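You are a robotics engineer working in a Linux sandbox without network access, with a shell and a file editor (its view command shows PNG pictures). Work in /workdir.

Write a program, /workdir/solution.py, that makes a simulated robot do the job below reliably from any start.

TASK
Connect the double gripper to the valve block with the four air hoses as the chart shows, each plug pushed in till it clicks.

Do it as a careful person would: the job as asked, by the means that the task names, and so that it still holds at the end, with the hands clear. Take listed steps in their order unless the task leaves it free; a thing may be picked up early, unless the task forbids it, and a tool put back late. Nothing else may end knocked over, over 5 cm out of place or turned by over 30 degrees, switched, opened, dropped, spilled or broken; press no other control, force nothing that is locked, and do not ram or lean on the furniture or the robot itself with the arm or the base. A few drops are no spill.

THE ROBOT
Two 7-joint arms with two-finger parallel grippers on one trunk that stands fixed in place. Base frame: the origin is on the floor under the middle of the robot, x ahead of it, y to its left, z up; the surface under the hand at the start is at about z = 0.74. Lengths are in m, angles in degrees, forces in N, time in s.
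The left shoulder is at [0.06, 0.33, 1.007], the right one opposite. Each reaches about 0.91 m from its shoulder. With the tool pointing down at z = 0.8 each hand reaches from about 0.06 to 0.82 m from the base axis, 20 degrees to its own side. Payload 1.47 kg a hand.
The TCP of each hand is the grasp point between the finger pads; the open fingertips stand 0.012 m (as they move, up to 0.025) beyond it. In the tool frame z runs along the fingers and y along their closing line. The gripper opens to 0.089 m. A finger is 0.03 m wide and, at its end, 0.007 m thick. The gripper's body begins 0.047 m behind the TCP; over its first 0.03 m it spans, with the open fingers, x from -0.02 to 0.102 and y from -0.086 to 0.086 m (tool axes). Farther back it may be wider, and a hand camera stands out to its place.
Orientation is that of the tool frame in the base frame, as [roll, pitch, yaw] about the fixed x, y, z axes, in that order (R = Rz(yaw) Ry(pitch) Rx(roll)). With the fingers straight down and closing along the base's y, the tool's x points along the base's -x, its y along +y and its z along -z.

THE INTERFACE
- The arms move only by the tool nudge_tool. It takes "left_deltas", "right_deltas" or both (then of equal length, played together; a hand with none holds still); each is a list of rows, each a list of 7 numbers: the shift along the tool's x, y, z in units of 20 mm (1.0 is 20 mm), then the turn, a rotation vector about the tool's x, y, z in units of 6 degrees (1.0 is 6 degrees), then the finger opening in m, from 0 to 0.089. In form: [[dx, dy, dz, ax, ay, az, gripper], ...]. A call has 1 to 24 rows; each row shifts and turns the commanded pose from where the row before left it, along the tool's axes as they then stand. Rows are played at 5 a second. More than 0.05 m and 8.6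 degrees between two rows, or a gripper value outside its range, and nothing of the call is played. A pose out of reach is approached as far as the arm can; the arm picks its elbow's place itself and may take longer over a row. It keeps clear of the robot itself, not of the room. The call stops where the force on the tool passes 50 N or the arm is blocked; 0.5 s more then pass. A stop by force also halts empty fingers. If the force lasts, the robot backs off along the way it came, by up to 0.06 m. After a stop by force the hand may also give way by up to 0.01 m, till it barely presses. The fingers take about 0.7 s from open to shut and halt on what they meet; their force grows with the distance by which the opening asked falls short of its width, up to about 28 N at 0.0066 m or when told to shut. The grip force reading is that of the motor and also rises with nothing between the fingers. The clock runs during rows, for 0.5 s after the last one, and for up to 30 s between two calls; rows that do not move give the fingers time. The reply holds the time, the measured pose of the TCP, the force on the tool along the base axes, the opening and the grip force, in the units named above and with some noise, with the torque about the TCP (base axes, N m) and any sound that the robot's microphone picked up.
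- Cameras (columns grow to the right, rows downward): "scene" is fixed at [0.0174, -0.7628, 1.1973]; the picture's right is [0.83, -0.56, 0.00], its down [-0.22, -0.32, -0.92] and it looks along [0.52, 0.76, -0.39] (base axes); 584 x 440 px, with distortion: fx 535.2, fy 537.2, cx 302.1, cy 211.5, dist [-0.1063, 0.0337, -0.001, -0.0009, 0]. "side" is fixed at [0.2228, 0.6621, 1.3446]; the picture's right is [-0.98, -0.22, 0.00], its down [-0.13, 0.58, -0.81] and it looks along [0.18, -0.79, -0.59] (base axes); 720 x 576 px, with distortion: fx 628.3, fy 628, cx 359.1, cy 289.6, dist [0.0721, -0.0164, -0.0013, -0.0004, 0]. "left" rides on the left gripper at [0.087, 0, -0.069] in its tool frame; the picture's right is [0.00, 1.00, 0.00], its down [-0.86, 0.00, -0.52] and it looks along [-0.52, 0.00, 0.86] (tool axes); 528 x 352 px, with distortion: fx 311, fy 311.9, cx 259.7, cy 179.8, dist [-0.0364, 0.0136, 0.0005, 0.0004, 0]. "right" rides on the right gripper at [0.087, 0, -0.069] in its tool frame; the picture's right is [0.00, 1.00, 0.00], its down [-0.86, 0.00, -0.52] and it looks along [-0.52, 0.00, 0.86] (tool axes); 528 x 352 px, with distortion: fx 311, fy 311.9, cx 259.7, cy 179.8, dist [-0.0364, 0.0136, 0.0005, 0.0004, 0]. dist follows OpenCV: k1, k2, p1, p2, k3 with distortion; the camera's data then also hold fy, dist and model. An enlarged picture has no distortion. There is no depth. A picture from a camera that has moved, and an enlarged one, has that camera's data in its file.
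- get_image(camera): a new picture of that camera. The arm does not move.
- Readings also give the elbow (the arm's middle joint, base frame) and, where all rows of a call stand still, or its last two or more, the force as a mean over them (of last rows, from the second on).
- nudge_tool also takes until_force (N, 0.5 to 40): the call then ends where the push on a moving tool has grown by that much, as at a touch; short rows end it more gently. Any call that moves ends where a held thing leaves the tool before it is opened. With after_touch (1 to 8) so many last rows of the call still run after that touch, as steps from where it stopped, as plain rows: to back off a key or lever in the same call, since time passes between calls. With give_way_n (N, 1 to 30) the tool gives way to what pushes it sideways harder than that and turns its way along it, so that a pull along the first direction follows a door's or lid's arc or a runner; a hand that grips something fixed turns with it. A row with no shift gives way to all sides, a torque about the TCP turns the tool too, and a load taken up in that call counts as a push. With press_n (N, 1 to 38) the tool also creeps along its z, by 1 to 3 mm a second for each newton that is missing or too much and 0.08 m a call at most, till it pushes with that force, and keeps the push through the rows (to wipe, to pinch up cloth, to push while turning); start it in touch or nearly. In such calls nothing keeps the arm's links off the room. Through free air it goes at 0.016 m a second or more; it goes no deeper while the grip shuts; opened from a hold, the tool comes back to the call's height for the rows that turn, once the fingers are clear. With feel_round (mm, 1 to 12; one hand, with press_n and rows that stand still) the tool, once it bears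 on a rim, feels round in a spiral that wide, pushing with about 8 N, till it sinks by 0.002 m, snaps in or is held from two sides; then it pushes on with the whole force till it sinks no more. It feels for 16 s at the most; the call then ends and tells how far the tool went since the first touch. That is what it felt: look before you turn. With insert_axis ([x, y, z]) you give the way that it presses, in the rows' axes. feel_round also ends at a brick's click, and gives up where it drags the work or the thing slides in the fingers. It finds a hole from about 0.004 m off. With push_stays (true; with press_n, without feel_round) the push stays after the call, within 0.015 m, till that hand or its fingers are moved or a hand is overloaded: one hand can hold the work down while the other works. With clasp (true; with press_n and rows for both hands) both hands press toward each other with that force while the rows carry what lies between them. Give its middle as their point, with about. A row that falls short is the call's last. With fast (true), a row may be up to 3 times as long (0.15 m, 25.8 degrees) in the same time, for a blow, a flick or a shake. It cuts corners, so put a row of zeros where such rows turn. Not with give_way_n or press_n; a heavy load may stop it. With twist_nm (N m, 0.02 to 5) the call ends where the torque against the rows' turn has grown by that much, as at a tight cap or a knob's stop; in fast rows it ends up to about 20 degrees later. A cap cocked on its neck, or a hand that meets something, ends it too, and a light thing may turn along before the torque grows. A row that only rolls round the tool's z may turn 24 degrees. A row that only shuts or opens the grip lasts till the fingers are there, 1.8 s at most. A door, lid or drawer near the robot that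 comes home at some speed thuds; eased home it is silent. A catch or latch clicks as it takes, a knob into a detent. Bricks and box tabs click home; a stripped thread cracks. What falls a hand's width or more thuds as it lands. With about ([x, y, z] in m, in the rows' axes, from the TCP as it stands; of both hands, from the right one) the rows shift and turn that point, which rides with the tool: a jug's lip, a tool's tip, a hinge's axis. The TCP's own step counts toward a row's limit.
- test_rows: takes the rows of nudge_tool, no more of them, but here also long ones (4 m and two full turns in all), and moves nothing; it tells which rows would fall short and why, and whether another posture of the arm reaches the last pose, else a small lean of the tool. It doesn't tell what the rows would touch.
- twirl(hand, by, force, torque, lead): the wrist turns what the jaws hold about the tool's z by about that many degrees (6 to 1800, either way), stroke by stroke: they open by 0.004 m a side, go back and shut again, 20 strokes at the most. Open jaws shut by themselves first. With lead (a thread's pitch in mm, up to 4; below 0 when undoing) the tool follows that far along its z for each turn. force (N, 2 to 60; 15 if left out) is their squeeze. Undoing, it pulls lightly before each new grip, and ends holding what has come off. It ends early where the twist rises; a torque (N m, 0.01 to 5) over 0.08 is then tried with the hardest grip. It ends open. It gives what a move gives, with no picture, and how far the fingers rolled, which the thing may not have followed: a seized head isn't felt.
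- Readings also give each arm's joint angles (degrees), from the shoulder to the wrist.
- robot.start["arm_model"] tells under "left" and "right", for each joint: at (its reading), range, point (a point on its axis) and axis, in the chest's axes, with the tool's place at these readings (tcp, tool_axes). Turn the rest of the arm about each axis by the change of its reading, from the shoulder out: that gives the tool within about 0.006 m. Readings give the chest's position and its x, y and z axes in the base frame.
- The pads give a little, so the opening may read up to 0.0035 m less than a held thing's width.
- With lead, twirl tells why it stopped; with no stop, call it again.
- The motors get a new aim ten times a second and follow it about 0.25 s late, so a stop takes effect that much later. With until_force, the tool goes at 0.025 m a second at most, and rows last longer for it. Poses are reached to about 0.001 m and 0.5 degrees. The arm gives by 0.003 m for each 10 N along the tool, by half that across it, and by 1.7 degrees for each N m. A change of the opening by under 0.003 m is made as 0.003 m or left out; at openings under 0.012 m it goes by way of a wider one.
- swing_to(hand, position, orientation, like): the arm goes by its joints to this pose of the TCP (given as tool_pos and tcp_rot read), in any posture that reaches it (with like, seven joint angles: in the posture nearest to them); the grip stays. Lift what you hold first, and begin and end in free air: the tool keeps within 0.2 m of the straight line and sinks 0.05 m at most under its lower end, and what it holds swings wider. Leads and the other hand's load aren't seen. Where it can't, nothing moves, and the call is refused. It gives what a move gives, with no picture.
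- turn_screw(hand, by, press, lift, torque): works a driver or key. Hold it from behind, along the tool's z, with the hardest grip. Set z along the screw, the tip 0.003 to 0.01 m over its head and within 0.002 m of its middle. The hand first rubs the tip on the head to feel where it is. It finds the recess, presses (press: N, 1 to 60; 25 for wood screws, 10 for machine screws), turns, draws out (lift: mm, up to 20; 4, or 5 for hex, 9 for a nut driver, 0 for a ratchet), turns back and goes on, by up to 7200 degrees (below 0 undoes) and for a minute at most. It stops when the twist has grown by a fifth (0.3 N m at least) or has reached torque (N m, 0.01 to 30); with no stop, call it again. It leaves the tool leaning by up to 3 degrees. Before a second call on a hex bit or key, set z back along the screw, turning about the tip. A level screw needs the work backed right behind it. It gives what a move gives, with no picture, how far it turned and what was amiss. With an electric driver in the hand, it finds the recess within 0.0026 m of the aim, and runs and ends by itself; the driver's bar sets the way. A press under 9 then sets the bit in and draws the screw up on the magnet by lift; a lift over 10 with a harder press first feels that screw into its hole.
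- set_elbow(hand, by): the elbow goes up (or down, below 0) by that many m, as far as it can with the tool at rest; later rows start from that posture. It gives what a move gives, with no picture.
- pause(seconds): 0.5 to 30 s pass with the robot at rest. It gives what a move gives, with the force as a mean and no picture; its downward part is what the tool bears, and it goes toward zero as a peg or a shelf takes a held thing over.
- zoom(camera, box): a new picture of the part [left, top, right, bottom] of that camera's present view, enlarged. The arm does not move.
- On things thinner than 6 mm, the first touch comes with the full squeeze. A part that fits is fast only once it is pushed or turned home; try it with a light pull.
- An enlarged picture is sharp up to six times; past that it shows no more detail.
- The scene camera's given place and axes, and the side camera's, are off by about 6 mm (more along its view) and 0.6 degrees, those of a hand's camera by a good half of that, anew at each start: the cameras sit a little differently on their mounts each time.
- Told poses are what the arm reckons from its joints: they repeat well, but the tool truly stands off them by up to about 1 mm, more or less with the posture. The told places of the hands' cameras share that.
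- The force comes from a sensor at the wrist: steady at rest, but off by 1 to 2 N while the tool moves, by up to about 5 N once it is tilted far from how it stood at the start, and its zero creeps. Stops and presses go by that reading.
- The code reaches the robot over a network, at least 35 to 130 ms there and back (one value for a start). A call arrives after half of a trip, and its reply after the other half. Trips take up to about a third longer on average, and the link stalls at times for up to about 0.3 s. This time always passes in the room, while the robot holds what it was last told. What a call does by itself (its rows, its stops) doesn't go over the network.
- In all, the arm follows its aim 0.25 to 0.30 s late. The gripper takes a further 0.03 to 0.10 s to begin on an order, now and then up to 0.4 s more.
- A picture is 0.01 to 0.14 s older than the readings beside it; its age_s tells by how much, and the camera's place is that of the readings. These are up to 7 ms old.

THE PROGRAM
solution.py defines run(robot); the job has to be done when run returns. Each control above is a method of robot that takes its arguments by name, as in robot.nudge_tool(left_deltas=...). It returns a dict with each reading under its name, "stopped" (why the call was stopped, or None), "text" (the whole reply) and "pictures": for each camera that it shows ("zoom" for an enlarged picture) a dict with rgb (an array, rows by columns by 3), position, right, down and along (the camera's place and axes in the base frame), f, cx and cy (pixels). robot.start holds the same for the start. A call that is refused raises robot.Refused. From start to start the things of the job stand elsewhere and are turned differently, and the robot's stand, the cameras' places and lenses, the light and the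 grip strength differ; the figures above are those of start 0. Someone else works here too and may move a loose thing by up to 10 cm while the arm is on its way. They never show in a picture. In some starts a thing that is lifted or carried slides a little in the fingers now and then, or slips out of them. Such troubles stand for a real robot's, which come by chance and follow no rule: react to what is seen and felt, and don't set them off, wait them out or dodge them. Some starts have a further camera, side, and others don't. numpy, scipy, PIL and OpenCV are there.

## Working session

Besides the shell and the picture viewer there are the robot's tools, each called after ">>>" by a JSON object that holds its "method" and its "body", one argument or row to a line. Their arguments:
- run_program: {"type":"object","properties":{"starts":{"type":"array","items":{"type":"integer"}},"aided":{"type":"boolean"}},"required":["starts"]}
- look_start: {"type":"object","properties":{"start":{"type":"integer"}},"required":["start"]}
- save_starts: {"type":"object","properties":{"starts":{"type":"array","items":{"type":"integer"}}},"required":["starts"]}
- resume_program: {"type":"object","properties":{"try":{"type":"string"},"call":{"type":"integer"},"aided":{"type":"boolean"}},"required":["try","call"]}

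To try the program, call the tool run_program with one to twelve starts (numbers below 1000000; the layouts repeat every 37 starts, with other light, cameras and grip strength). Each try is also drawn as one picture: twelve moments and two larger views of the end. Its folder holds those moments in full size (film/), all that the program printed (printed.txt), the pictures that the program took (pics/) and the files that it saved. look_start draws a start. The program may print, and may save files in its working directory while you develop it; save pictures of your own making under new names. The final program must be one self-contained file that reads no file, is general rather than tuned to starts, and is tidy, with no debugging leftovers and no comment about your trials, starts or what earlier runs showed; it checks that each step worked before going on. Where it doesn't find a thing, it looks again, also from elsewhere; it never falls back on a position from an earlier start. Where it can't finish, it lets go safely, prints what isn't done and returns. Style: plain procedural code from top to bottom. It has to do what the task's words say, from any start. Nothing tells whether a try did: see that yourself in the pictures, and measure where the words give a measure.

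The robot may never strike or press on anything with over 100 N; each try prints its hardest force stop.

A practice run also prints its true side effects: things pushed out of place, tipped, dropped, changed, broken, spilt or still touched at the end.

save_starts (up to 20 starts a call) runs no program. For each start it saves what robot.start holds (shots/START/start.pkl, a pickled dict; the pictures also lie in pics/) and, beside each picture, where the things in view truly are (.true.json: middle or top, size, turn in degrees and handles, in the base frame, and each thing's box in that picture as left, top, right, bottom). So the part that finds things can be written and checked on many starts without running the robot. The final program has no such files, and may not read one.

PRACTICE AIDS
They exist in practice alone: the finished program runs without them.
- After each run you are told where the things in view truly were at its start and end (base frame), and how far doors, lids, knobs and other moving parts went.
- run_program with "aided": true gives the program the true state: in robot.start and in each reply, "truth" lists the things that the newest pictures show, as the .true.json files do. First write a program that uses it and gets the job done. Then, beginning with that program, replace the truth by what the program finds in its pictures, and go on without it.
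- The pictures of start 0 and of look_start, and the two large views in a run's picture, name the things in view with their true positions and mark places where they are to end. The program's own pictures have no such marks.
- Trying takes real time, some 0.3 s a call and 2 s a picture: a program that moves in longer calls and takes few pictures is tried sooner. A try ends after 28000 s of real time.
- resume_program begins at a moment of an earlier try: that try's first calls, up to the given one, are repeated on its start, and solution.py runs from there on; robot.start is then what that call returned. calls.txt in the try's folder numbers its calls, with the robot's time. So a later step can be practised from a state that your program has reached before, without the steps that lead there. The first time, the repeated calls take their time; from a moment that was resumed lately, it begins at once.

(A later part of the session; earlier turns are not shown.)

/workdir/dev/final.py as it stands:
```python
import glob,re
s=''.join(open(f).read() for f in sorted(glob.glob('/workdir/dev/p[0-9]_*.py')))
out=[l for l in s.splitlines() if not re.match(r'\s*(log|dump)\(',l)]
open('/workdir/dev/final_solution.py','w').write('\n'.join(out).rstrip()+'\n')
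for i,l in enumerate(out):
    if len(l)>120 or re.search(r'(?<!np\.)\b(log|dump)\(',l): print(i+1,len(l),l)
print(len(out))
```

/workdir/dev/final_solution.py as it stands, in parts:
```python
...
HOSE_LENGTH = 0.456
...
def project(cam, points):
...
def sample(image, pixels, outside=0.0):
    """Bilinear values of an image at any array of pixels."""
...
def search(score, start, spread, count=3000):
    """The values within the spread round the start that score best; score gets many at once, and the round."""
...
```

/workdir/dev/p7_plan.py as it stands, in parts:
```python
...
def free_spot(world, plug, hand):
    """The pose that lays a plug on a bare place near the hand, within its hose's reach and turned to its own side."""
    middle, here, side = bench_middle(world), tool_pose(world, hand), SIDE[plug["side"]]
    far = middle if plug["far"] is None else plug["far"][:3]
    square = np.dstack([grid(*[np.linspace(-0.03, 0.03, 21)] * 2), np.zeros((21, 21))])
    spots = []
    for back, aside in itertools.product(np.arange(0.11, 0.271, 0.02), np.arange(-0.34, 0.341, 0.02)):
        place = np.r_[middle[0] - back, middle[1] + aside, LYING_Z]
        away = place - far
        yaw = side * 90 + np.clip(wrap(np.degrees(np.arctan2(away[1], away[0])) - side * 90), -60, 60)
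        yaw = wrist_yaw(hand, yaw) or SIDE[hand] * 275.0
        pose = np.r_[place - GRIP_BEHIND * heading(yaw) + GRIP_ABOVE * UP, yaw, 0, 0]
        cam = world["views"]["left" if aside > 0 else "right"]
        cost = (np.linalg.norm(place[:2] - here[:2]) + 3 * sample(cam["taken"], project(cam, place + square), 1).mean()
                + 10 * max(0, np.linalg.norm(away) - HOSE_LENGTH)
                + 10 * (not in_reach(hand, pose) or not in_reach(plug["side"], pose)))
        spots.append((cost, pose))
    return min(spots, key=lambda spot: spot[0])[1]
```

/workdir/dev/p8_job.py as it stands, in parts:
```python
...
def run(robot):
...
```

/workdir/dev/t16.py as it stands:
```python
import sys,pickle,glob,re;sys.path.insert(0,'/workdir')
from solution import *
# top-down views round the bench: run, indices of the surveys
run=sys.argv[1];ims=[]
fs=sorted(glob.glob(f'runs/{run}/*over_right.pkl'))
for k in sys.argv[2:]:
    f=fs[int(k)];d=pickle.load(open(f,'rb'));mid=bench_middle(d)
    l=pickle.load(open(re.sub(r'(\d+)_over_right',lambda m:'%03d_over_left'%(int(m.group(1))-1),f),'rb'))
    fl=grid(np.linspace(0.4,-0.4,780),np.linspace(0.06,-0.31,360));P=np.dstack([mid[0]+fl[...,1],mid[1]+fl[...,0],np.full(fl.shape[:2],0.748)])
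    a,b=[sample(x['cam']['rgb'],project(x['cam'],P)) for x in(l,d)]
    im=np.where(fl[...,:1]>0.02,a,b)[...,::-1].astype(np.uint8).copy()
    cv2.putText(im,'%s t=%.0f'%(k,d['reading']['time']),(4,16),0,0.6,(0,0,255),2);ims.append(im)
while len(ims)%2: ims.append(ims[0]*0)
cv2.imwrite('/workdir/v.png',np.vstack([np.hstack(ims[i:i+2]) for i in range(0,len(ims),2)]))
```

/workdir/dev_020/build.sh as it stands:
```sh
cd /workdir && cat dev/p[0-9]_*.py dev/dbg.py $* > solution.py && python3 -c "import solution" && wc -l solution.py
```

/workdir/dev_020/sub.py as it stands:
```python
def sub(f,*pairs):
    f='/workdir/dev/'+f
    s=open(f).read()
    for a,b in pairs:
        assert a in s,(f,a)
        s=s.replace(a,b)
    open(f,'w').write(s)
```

View /workdir/runs/024_start950237/film.png

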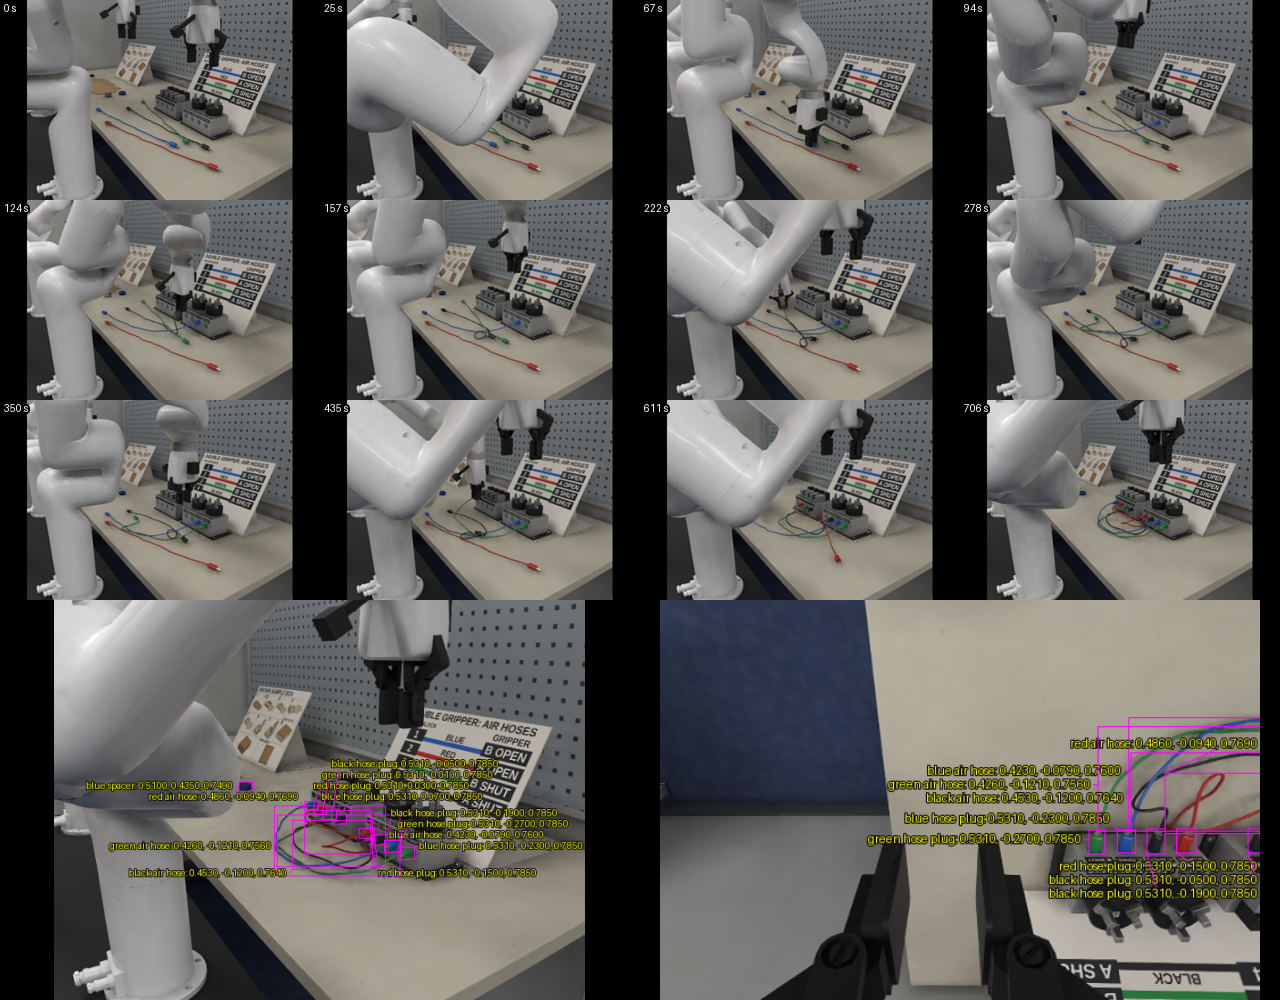

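```bash
cd /workdir && grep -v -E "^inspect|^block|^chart" runs/024_start950237/log.txt | cut -c1-230 | head -120; python3 dev/t16.py 024_start950237 1 2 4 5 6 9 10 11
```

```text
plugs [('blue', 'l', 247, 324, 103, 0.94, 0.0), ('blue', 'r', 142, -168, -76, 0.86, 0.0), ('red', 'l', 264, 139, 104, 0.98, 0.0), ('red', 'r', 125, -345, -77, 0.95, 0.0), ('green', 'l', 0, 324, 79, 0.77, 0.3), ('green', 'r', 90, -
== take 43.0 blue right False None
hover [1.0] [  0.3983  -0.2674   0.7476 -79.2134   0.    ] 0.57 {'hand': 'right', 'behind': 0.011, 'tilt': 0.0, 'lean': 0.0, 'jaw': 0.026, 'floor': 0.002, 'cost': 0.0}
near [  0.3986  -0.2678   0.747  -78.2291   0.2575] 0.6
down [-0.0007  0.0004  0.0001  0.222  -0.      0.    ] [0.1, -0.2, -0.1] None
grip 0.0152 28.2
carry True None 0.0152 [-0.2, -0.1, -0.2] [] [ -46.    6.   60.  133.   -8.   44. -161.]
held [ 2.6833  0.6119 -0.2631 -0.1274  2.4512] 0.69
ring [-0.0002 -0.0546  0.9871]
gap 4.0 tilt 1.0 [-36.1598   0.5759  18.6961]
lined [-17.2884   0.4937   0.0125   0.1632   0.0512  -0.3999] [-0.1, -0.2, 0.1] 0.0152
pushed [ 2.7116  0.1937  0.0125  0.2169 -4.3491 -0.7987] ['snap'] [-1.1, 0.2, -0.6] ['uch: [0.0112, 0.0, 0.0012]']  it sank and bears again, or is held from two
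plugs [('blue', 'l', 235, 270, 100, 0.92, 0.0), ('red', 'l', 263, 139, 104, 0.97, 0.0), ('red', 'r', 125, -344, -73, 0.96, 0.0), ('green', 'l', 0, 325, 76, 0.64, 0.3), ('green', 'r', 90, -172, -103, 0.87, 1.1), ('black', 'l', 115,
== take 97.6 black right False None
hover [0.97] [  0.4779  -0.3412   0.7476 -87.1697   0.    ] 0.55 {'hand': 'right', 'behind': 0.011, 'tilt': 0.0, 'lean': 0.0, 'jaw': 0.026, 'floor': 0.002, 'cost': 0.0236}
near [  0.478   -0.3414   0.7473 -85.6552   0.0671] 0.66
down [-0.0002 -0.      0.     -0.076   0.1    -0.2   ] [-0.1, -0.3, 0.7] None
grip 0.0152 27.8
carry True None 0.0152 [-0.2, -0.7, 0.1] ['snap'] [ -61.   35.   85.  129.  -43.   56. -130.]
held [ 4.3043  0.4869  0.028  -0.0017  8.2481] 0.68
ring [0.     0.0077 0.5833]
gap -1.6 tilt -4.7 [-37.5708   0.4938  16.1667]
gap -0.4 tilt -2.7 [-37.5708   0.4938  16.1667]
gap 0.7 tilt -0.7 [-37.5708   0.4938  16.1667]
lay [  0.4103  -0.2083   0.767  -92.2626   0.       0.    ]
carry True None 0.0152 [-0.4, -0.2, 0.0] ['snap'] [-95.  20. 114. 145. -26.  46. -49.]
!move stopped in row 7 (right hand): the force on the tool changed by as much as was asked; the commanded pose now lies on the row's line, as far along as the tool got {'right': array([ 0.0002, -0.0004,  0.0003,  0.    ,  0.    , 
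plugs [('blue', 'l', 235, 269, 103, 0.87, 0.0), ('red', 'l', 264, 139, 106, 0.97, 0.0), ('red', 'r', 124, -344, -77, 0.96, 0.0), ('green', 'l', 0, 324, 80, 0.85, 0.3), ('green', 'r', 92, -169, -84, 0.81, 0.0), ('black', 'l', 144, 
== take 161.7 green right False None
hover [1.0] [  0.4484  -0.2694   0.7476 -86.7358   0.    ] 0.56 {'hand': 'right', 'behind': 0.011, 'tilt': 0.0, 'lean': 0.0, 'jaw': 0.026, 'floor': 0.002, 'cost': 0.0}
near [  0.4483  -0.27     0.7466 -87.1426   0.5287] 0.64
down [ 0.001  -0.0002  0.0002 -0.2283 -0.2     0.1   ] [0.0, -0.5, 0.3] None
grip 0.0152 27.8
carry True None 0.0152 [0.2, -0.4, -0.3] ['snap'] [ -76.   28.   87.  133.  -37.   52. -144.]
held [ 3.0901  0.5652 -1.9187 -0.702   1.1766] 0.68
ring [-0.0008 -0.2587  0.7995]
gap 6.1 tilt 2.3 [-36.5769   0.2895  20.8675]
lined [-16.7725  -0.1915  -0.2364   0.0799   0.2766   0.1998] [-0.2, -0.6, 0.2] 0.0152
pushed [ 3.8275  0.0085 -0.3364  0.0848 -4.3234 -0.3998] ['snap'] [-1.0, 0.0, -0.2] [': [0.0117, 0.0001, 0.0014]']  it sank and bears again, or is held from two
plugs [('blue', 'l', 236, 270, 100, 0.91, 0.0), ('red', 'l', 264, 139, 107, 0.96, 0.0), ('red', 'r', 124, -345, -73, 0.94, 0.0), ('green', 'l', 39, 248, 65, 0.79, 1.0), ('black', 'l', 129, 226, 99, 0.86, 0.0), ('black', 'r', 116, 
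== take 207.9 green left False None
hover [1.0] [ 0.4982  0.1455  0.7476 64.5847  0.    ] 0.5 {'hand': 'left', 'behind': 0.011, 'tilt': 0.0, 'lean': -8.0, 'jaw': 0.021, 'floor': 0.0005, 'cost': 0.7444}
near [ 0.498   0.1438  0.7491 64.701  -0.4302] 0.54
down [ 0.0011 -0.0003 -0.0001  0.1539 -0.      0.1   ] [-0.3, 0.9, 0.3] None
grip 0.0157 27.8
carry True None 0.0152 [-0.2, 0.6, 0.5] ['snap'] [ -17.   42.   67.  106.  -45.   62. -112.]
held [-0.2639  0.4689 -1.3957  0.1561 12.6309] 0.64
ring [ 0.0013 -0.5693  0.0521]
gap -4.6 tilt -9.1 [-32.6907   0.5098  15.8729]
gap -3.0 tilt -7.1 [-32.6907   0.5098  15.8729]
gap -1.5 tilt -5.1 [-32.6907   0.5098  15.8729]
lay [  0.395   -0.009    0.767  117.5942   0.       0.    ]
carry True None 0.0157 [-0.4, 0.3, 0.5] ['snap'] [ -8.  18.  56. 124. -20.  48.  -3.]
!move stopped in row 6 (left hand): the force on the tool changed by as much as was asked; the commanded pose now lies on the row's line, as far along as the tool got {'left': array([0.0006, 0.0003, 0.0045, 0.    , 0.    , 0.    ]
plugs [('blue', 'l', 233, 256, 95, 0.89, 0.0), ('red', 'l', 264, 139, 108, 0.98, 0.0), ('red', 'r', 125, -344, -69, 0.96, 0.0), ('green', 'l', 138, 127, 76, 0.9, 0.0), ('black', 'l', 129, 226, 95, 0.85, 0.0), ('black', 'r', 115, -
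== take 268.2 black right False None
hover [0.87] [ 0.4253 -0.2335  0.7476  8.5488  0.    ] 0.43 {'hand': 'right', 'behind': 0.011, 'tilt': 0.0, 'lean': 0.0, 'jaw': 0.026, 'floor': 0.002, 'cost': 0.3317}
near [  0.4203  -0.236    0.7477   8.4455 -19.8549] 0.51
down [-0.0001  0.0005  0.0012 -0.0455 -0.     -0.    ] [-1.4, -1.0, 5.4] None
grip 0.0163 28.0
carry True None 0.0163 [-0.2, -0.3, 0.3] ['snap'] [ -61.   57.   92.  126.  -62.   73. -119.]
held [ -3.3201   0.6642   2.4994   0.0007 -20.3235] 0.51
ring [0.     0.0017 0.4313]
gap -1.0 tilt 23.8 [-28.7748   0.6832  24.7188]
gap -1.2 tilt 25.8 [-28.7748   0.6832  24.7188]
gap -1.4 tilt 27.8 [-28.7748   0.6832  24.7188]
lay [  0.4294  -0.2683   0.767  -87.2846   0.       0.    ]
carry True None 0.0157 [-0.4, -0.4, 0.4] ['snap'] [-88.  45. 101. 142. -52.  62. -44.]
plugs [('blue', 'l', 231, 241, 95, 0.89, 0.0), ('red', 'l', 264, 139, 103, 0.98, 0.0), ('red', 'r', 124, -344, -73, 0.96, 0.0), ('green', 'l', 139, 128, 83, 0.93, 0.0), ('black', 'l', 127, 221, 107, 0.96, 0.0), ('black', 'r', 93, 
== take 344.5 black right False None
hover [0.76] [  0.4457  -0.2738   0.7476 -59.6651   0.    ] 0.4 {'hand': 'right', 'behind': 0.011, 'tilt': 0.0, 'lean': 0.0, 'jaw': 0.021, 'floor': 0.0062, 'cost': 1.2025}
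near [  0.4476  -0.2761   0.7463 -71.1258 -22.    ] 0.4
down [ 0.0006 -0.0001  0.0008 -0.0742 -0.      0.    ] [-0.2, -0.7, 1.6] None
grip 0.016 27.5
carry True None 0.0157 [-0.6, -0.5, 0.3] ['snap'] [ -62.   43.   87.  127.  -51.   62. -125.]
held [ -9.9215   0.821    0.6825  -0.8963 -26.8347] 0.52
ring [-0.0004 -0.1243  0.4631]
gap -6.2 tilt 30.3 [-21.1505   0.4733  28.8926]
gap -6.2 tilt 32.3 [-21.1505   0.4733  28.8926]
gap -6.2 tilt 34.3 [-21.1505   0.4733  28.8926]
lay [  0.4292  -0.1483   0.767  -86.3481   0.       0.    ]
carry True None 0.0157 [-0.4, -0.5, 0.5] ['snap'] [-66.  20.  93. 138. -28.  47. -47.]
!move stopped in row 6 (right hand): the force on the tool changed by as much as was asked; the commanded pose now lies on the row's line, as far along as the tool got {'right': array([ 0.0004,  0.0016,  0.006 ,  0.0998, -0.    , 
plugs [('blue', 'l', 231, 245, 90, 0.93, 0.0), ('red', 'l', 264, 138, 109, 0.98, 0.2), ('red', 'r', 124, -344, -73, 0.97, 0.0), ('green', 'l', 133, 136, 92, 0.94, 0.0), ('black', 'l', 126, 219, 106, 0.95, 0.0), ('black', 'r', 120,
== take 413.3 green left False None
hover [1.0] [ 0.4033  0.0352  0.7476 97.5146  0.    ] 0.47 {'hand': 'left', 'behind': 0.011, 'tilt': 0.0, 'lean': 0.0, 'jaw': 0.026, 'floor': 0.002, 'cost': 0.0}
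near [ 0.4045  0.0353  0.7476 95.9426  1.0558] 0.54
down [ 0.0004 -0.0002  0.0008 -0.2713  0.      0.3   ] [-0.6, 0.8, 0.2] None
grip 0.0157 27.7
carry True None 0.0157 [-0.5, 0.1, 0.0] ['snap'] [-107.  -26.  142.  109.   20.   52. -155.]
held [ 0.35    0.7011 -0.6961  0.3513  1.2509] 0.64
ring [ 0.0023 -1.0157  0.2507]
gap 5.1 tilt 2.2 [-33.8479   0.8369  19.604 ]
lined [-16.7546  -0.3854   0.299   -0.0277  -0.2491   0.    ] [-0.8, 0.1, 0.3] 0.0157
pushed [ 2.3454 -0.1854  0.499   0.0393 -4.3494  0.8994] ['snap'] [-1.8, 0.1, -0.3] ['uch: [0.0116, 0.0, 0.0013]'] it sank and bears again, or is held from two 
plugs [('blue', 'l', 231, 244, 83, 0.91, 0.0), ('red', 'l', 263, 139, 104, 0.97, 0.0), ('red', 'r', 125, -345, -77, 0.95, 0.0), ('black', 'l', 127, 220, 110, 0.88, 0.0), ('black', 'r', 135, -62, -39, 0.52, 1.5)]
== take 455.5 black left False None
hover [0.71] [  0.4106   0.1181   0.7476 107.1331   0.    ] 0.59 {'hand': 'left', 'behind': 0.011, 'tilt': 0.0, 'lean': 0.0, 'jaw': 0.026, 'floor': 0.002, 'cost': 0.0}
near [  0.411    0.1175   0.7483 106.812    0.3973] 0.6
down [ 0.     -0.0006 -0.0004  0.089   0.1     0.    ] [-0.9, 0.6, 0.3] None
grip 0.0152 28.0
carry True None 0.0152 [-1.0, 1.0, 0.1] ['snap'] [-109.  -29.  146.  102.   20.   54. -151.]
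held [ 1.2502  0.6197 -1.2171  0.212   2.2552] 0.67
ring [ 0.0026 -1.154  -0.1512]
gap 5.4 tilt 1.2 [-34.7326   0.7023  19.7329]
lined [-17.0819   0.2195  -0.1122  -0.1302   0.1552  -0.1   ] [-0.9, 0.6, 0.6] 0.0152
pushed [ 1.9181 -0.2805  0.2878 -0.078  -3.6454  1.1989] ['snap'] [-1.3, 0.8, -0.5] [' [0.0113, -0.0004, 0.0011]'] it sank and bears again, or is held from two 
plugs [('blue', 'l', 231, 244, 90, 0.91, 0.0), ('red', 'l', 264, 138, 106, 0.96, 0.0), ('red', 'r', 124, -345, -73, 0.98, 0.0), ('black', 'r', 136, -62, -31, 0.66, 1.5)]
== take 504.0 red left False None
hover [1.0] [  0.2732   0.037    0.7476 107.08     0.    ] 0.59 {'hand': 'left', 'behind': 0.011, 'tilt': 0.0, 'lean': 0.0, 'jaw': 0.026, 'floor': 0.002, 'cost': 0.0}
near [  0.2739   0.0373   0.7472 106.1446   1.3792] 0.61
down [-0.0008 -0.0003 -0.0004  0.0741  0.1     0.1   ] [-0.7, 0.2, 0.5] None
grip 0.0152 28.1
carry True None 0.0152 [-0.6, 0.5, -0.3] ['snap'] [-108.  -21.  141.  114.   17.   50. -157.]
held [ 0.7345  0.3437 -0.9566  0.4335  1.1445] 0.68
ring [ 0.0026 -1.1727 -0.1017]
gap 5.5 tilt 2.4 [-34.2305   0.5114  19.9072]
lined [-16.6365   0.1471   0.0284   0.0799  -0.1555   0.1999] [-0.1, 0.8, -0.2] 0.0152
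pushed [ 2.9635 -0.5529  0.1284 -0.0473 -3.9556  0.6997] ['snap'] [-1.3, 1.1, 0.1] [' [0.0112, -0.0001, 0.0012]'] it sank and bears again, or is held from two 
plugs [('blue', 'l', 231, 244, 85, 0.92, 0.0), ('red', 'r', 134, -288, -80, 0.96, 0.0), ('black', 'r', 136, -62, -31, 0.59, 1.4)]
```

View /workdir/v.png

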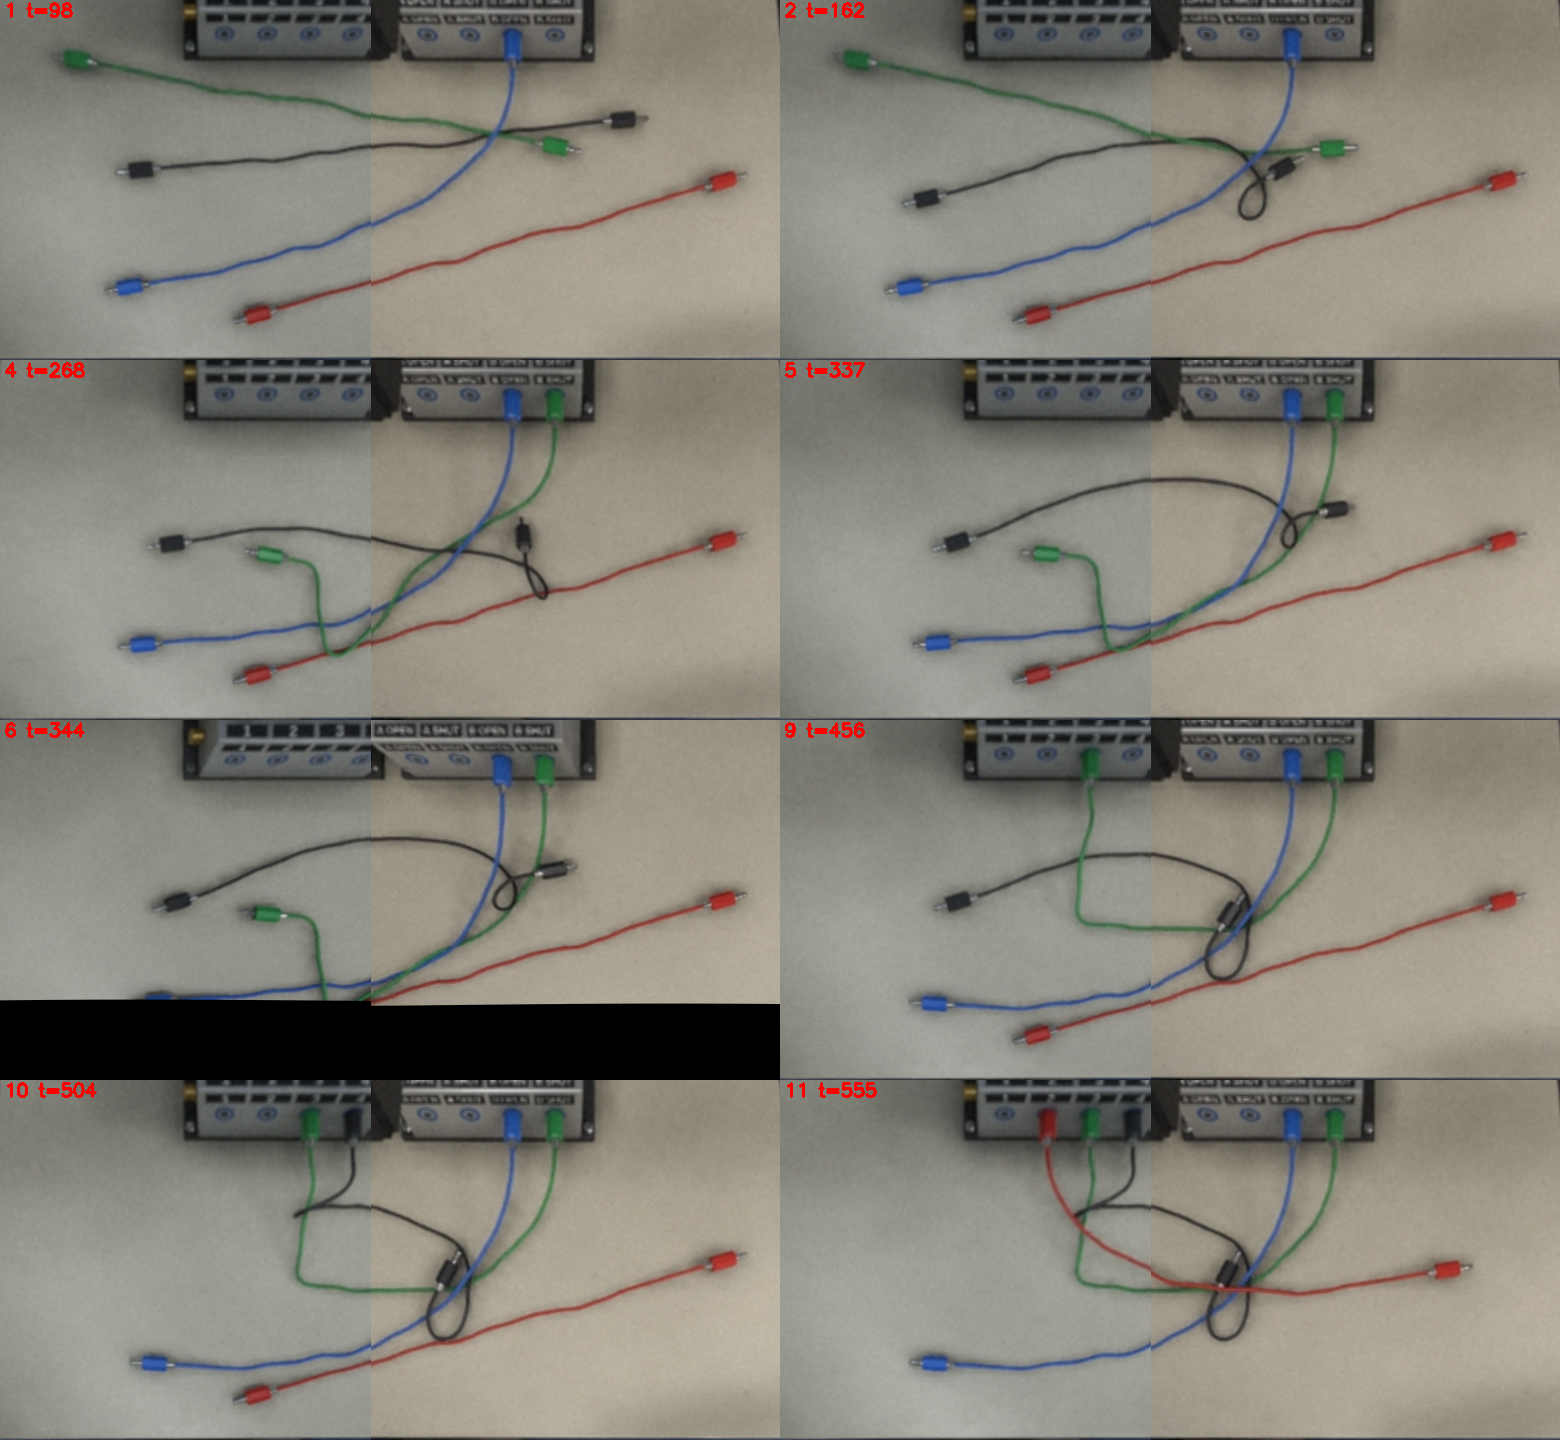

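```bash
cd /workdir && rm -rf dev_024 && cp -r dev dev_024 && python3 - <<'E'
exec(open('dev/sub.py').read())
sub('p7_plan.py',
('''    """The pose that lays a plug on a bare place near the hand, within its hose's reach and turned to its own side."""''',
'''    """The pose that lays a plug on a bare place near the hand, turned to its own side and with its hose drawn out."""'''),
('''        cost = (np.linalg.norm(place[:2] - here[:2]) + 3 * sample(cam["taken"], project(cam, place + square), 1).mean()
                + 10 * max(0, np.linalg.norm(away) - HOSE_LENGTH)
''','''        slack = HOSE_LENGTH - np.linalg.norm(away)
        cost = (np.linalg.norm(place[:2] - here[:2]) + 3 * sample(cam["taken"], project(cam, place + square), 1).mean()
                + max(-10 * slack, 0 if plug["far"] is None else 2 * slack)
'''))
E
sh dev/build.sh; python3 dev/final.py; python3 dev/sum.py 019 020 022 024 | grep lay | cut -c1-200; python3 -c "
import glob,re
import subprocess
out=subprocess.run('python3 dev/sum.py 019 020 022 024',shell=True,capture_output=True,text=True).stdout
print(sorted((int(re.search(r'start(\d+)',l).group(1))%37,l.count('lay')) for l in out.splitlines()))"
```

```text
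1143 solution.py
1098
019_start1038  bluL:l-8,b19,lay blaL:OK bluL:OK greL:OK redL:l8,OK redR:OK blaR:OK bluR:t24,held(-3,-9,-23),nosnap,lay bluR:OK greR:OK | 459.0 All four hoses are connected.
019_start5446  greL:OK blaR:OK redR:OK bluR:OK bluL:OK greR:OK redL:b19,sh,lay blaL:OK redL:OK | 407.2 All four hoses are connected.
019_start7674  greR:l8,OK bluL:t-12,lay bluL:OK redR:l-15,OK blaL:OK redL:l15,OK greL:OK bluR:OK blaR:OK | 409.3 All four hoses are connected.
019_start8786  greR:l8,OK redR:OK bluL:t-12,b-6,lay bluL:OK greL:b3,lay blaL:OK greL:lay bluR:OK greL:OK blaR:OK redL:OK | 509.4 All four hoses are connected.
020_start22223  greR:OK bluR:OK redL:OK blaL:OK greL:sh,OK bluL:OK blaR:sh, redR:b3,lay redR:OK blaR:OK | 441.6 All four hoses are connected.
020_start23335  bluL:l-8,OK bluR:l8,b-6,lay greR:sh,held(1,-6,2),OK greL:l-8,OK bluR:l22,held(1,-8,1),OK blaL:held(5,-3,1),OK bluL(port):held(4,-7,1),OK bluL(port):OK bluL(port):OK bluL(port):OK bluL(
022_start173205  blaR:l22,held(3,-7,1),OK greR:l22,held(-1,-5,32),lay redR:OK bluL:OK greR:OK greL:OK bluR:OK blaL:OK redL:OK | 439.6 All four hoses are connected.
022_start223606  bluL:t-12,lay greR:l8,OK redR:l-15,held(2,-5,1),OK bluL:OK blaL:OK blaR:l-8,OK greL:OK bluR:OK redL:l22,OK | 415.6 All four hoses are connected.
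022_start264575  bluL:l-8,OK bluR:l8,b-6,lay greR:sh,held(3,-8,2),OK greL:l-15,held(5,-6,2),OK blaL:OK redL:OK redR:OK blaR:OK bluL(pull)(port):lay bluR(pull):!move stopped in row 9 (right hand): the,
022_start316227  bluL:l-8,OK bluR:l8,b-6,lay bluR:OK blaL:OK redL:OK redR:OK blaR:OK greL:OK greR:OK | 427.8 All four hoses are connected.
022_start412310  greL:l-15,held(2,-5,1),OK bluR:held(-0,0,32),lay bluR:sh,held(0,-3,11),lay bluR:OK blaR:OK bluL:OK redR:OK greR:OK blaL:OK redL:OK | 496.3 All four hoses are connected.
024_start572586  greR:l8,OK blaL:OK!move None {'left': array([-0.0001,  0.0, redR:OK greL:sh,held(2,-5,1),OK bluL:OK bluR:t-12,lay bluR:held(0,0,-9),OK redL:OK blaR:OK | 475.3 All four hoses are conne
024_start623634  bluL:sh,OK greL:OK greR:b-6,lay redR:OK blaL(pull):lay blaR:OK greR:OK bluR:OK blaL:OK redL:OK | 581.8 All four hoses are connected.
024_start709870  bluL:l-8,OK bluR:t-12,b3,lay blaL:OK greR:sh,held(2,-5,1),OK greL:l-15,OK bluR:OK redL:OK redR:OK blaR:OK | 456.9 All four hoses are connected.
024_start772363  bluL:l-8,OK bluR:l8,b-6,lay bluR:OK blaL:OK greR:t12,grip20, greR:l8,grip21, greL(pull):lay greR:l8,OK redL:OK greL:OK redR:OK blaR:OK | 615.1 All four hoses are connected.
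024_start876315  greL:OK blaR:OK redR:OK bluR:OK bluL:OK greR:OK redL:b19,lay redL:OK blaL:OK | 461.6 All four hoses are connected.
024_start932610  bluL:l-8,OK bluR:l8,b-6,lay bluR:OK blaL:OK redL:held(4,-5,3),OK greR:t12, greR:OK greL:l-8,OK redR:OK blaR:OK | 506.2 All four hoses are connected.
024_start950237  bluR:OK blaR:held(4,0,8),lay greR:OK greL:l-8,held(-0,-1,13),lay blaR:held(-3,2,-20),lay blaR:sh,held(-10,1,-27),lay greL:OK blaL:OK redL:OK blaR:sh,held(5,-10,1),OK bluL:OK redR:OK |
[(0, 0), (2, 2), (3, 0), (3, 4), (4, 0), (6, 0), (7, 0), (7, 1), (7, 1), (8, 1), (11, 1), (13, 0), (14, 0), (15, 1), (15, 1), (17, 3), (18, 0), (18, 0), (18, 0), (19, 0), (19, 2), (20, 0), (21, 0), (21, 0), (22, 0), (23, 1), (25, 1), (25, 1), (25, 1), (25, 1), (25, 2), (25, 5), (26, 0), (26, 0), (27, 0), (29, 0), (29, 0), (29, 0), (29, 0), (30, 0), (31, 0), (31, 0), (32, 0), (33, 0), (33, 0), (34, 0), (35, 0), (36, 2)]
```

```bash
cd /workdir && python3 -c "
import random
random.seed(11)
print([37*random.randint(15000,26000)+lay for lay in [2,3,7,8,11,15,17,19,23,25,25,36]])
"
```

```text
[829209, 894330, 837280, 828882, 862851, 911066, 670124, 666944, 865342, 843403, 936828, 927219]
```

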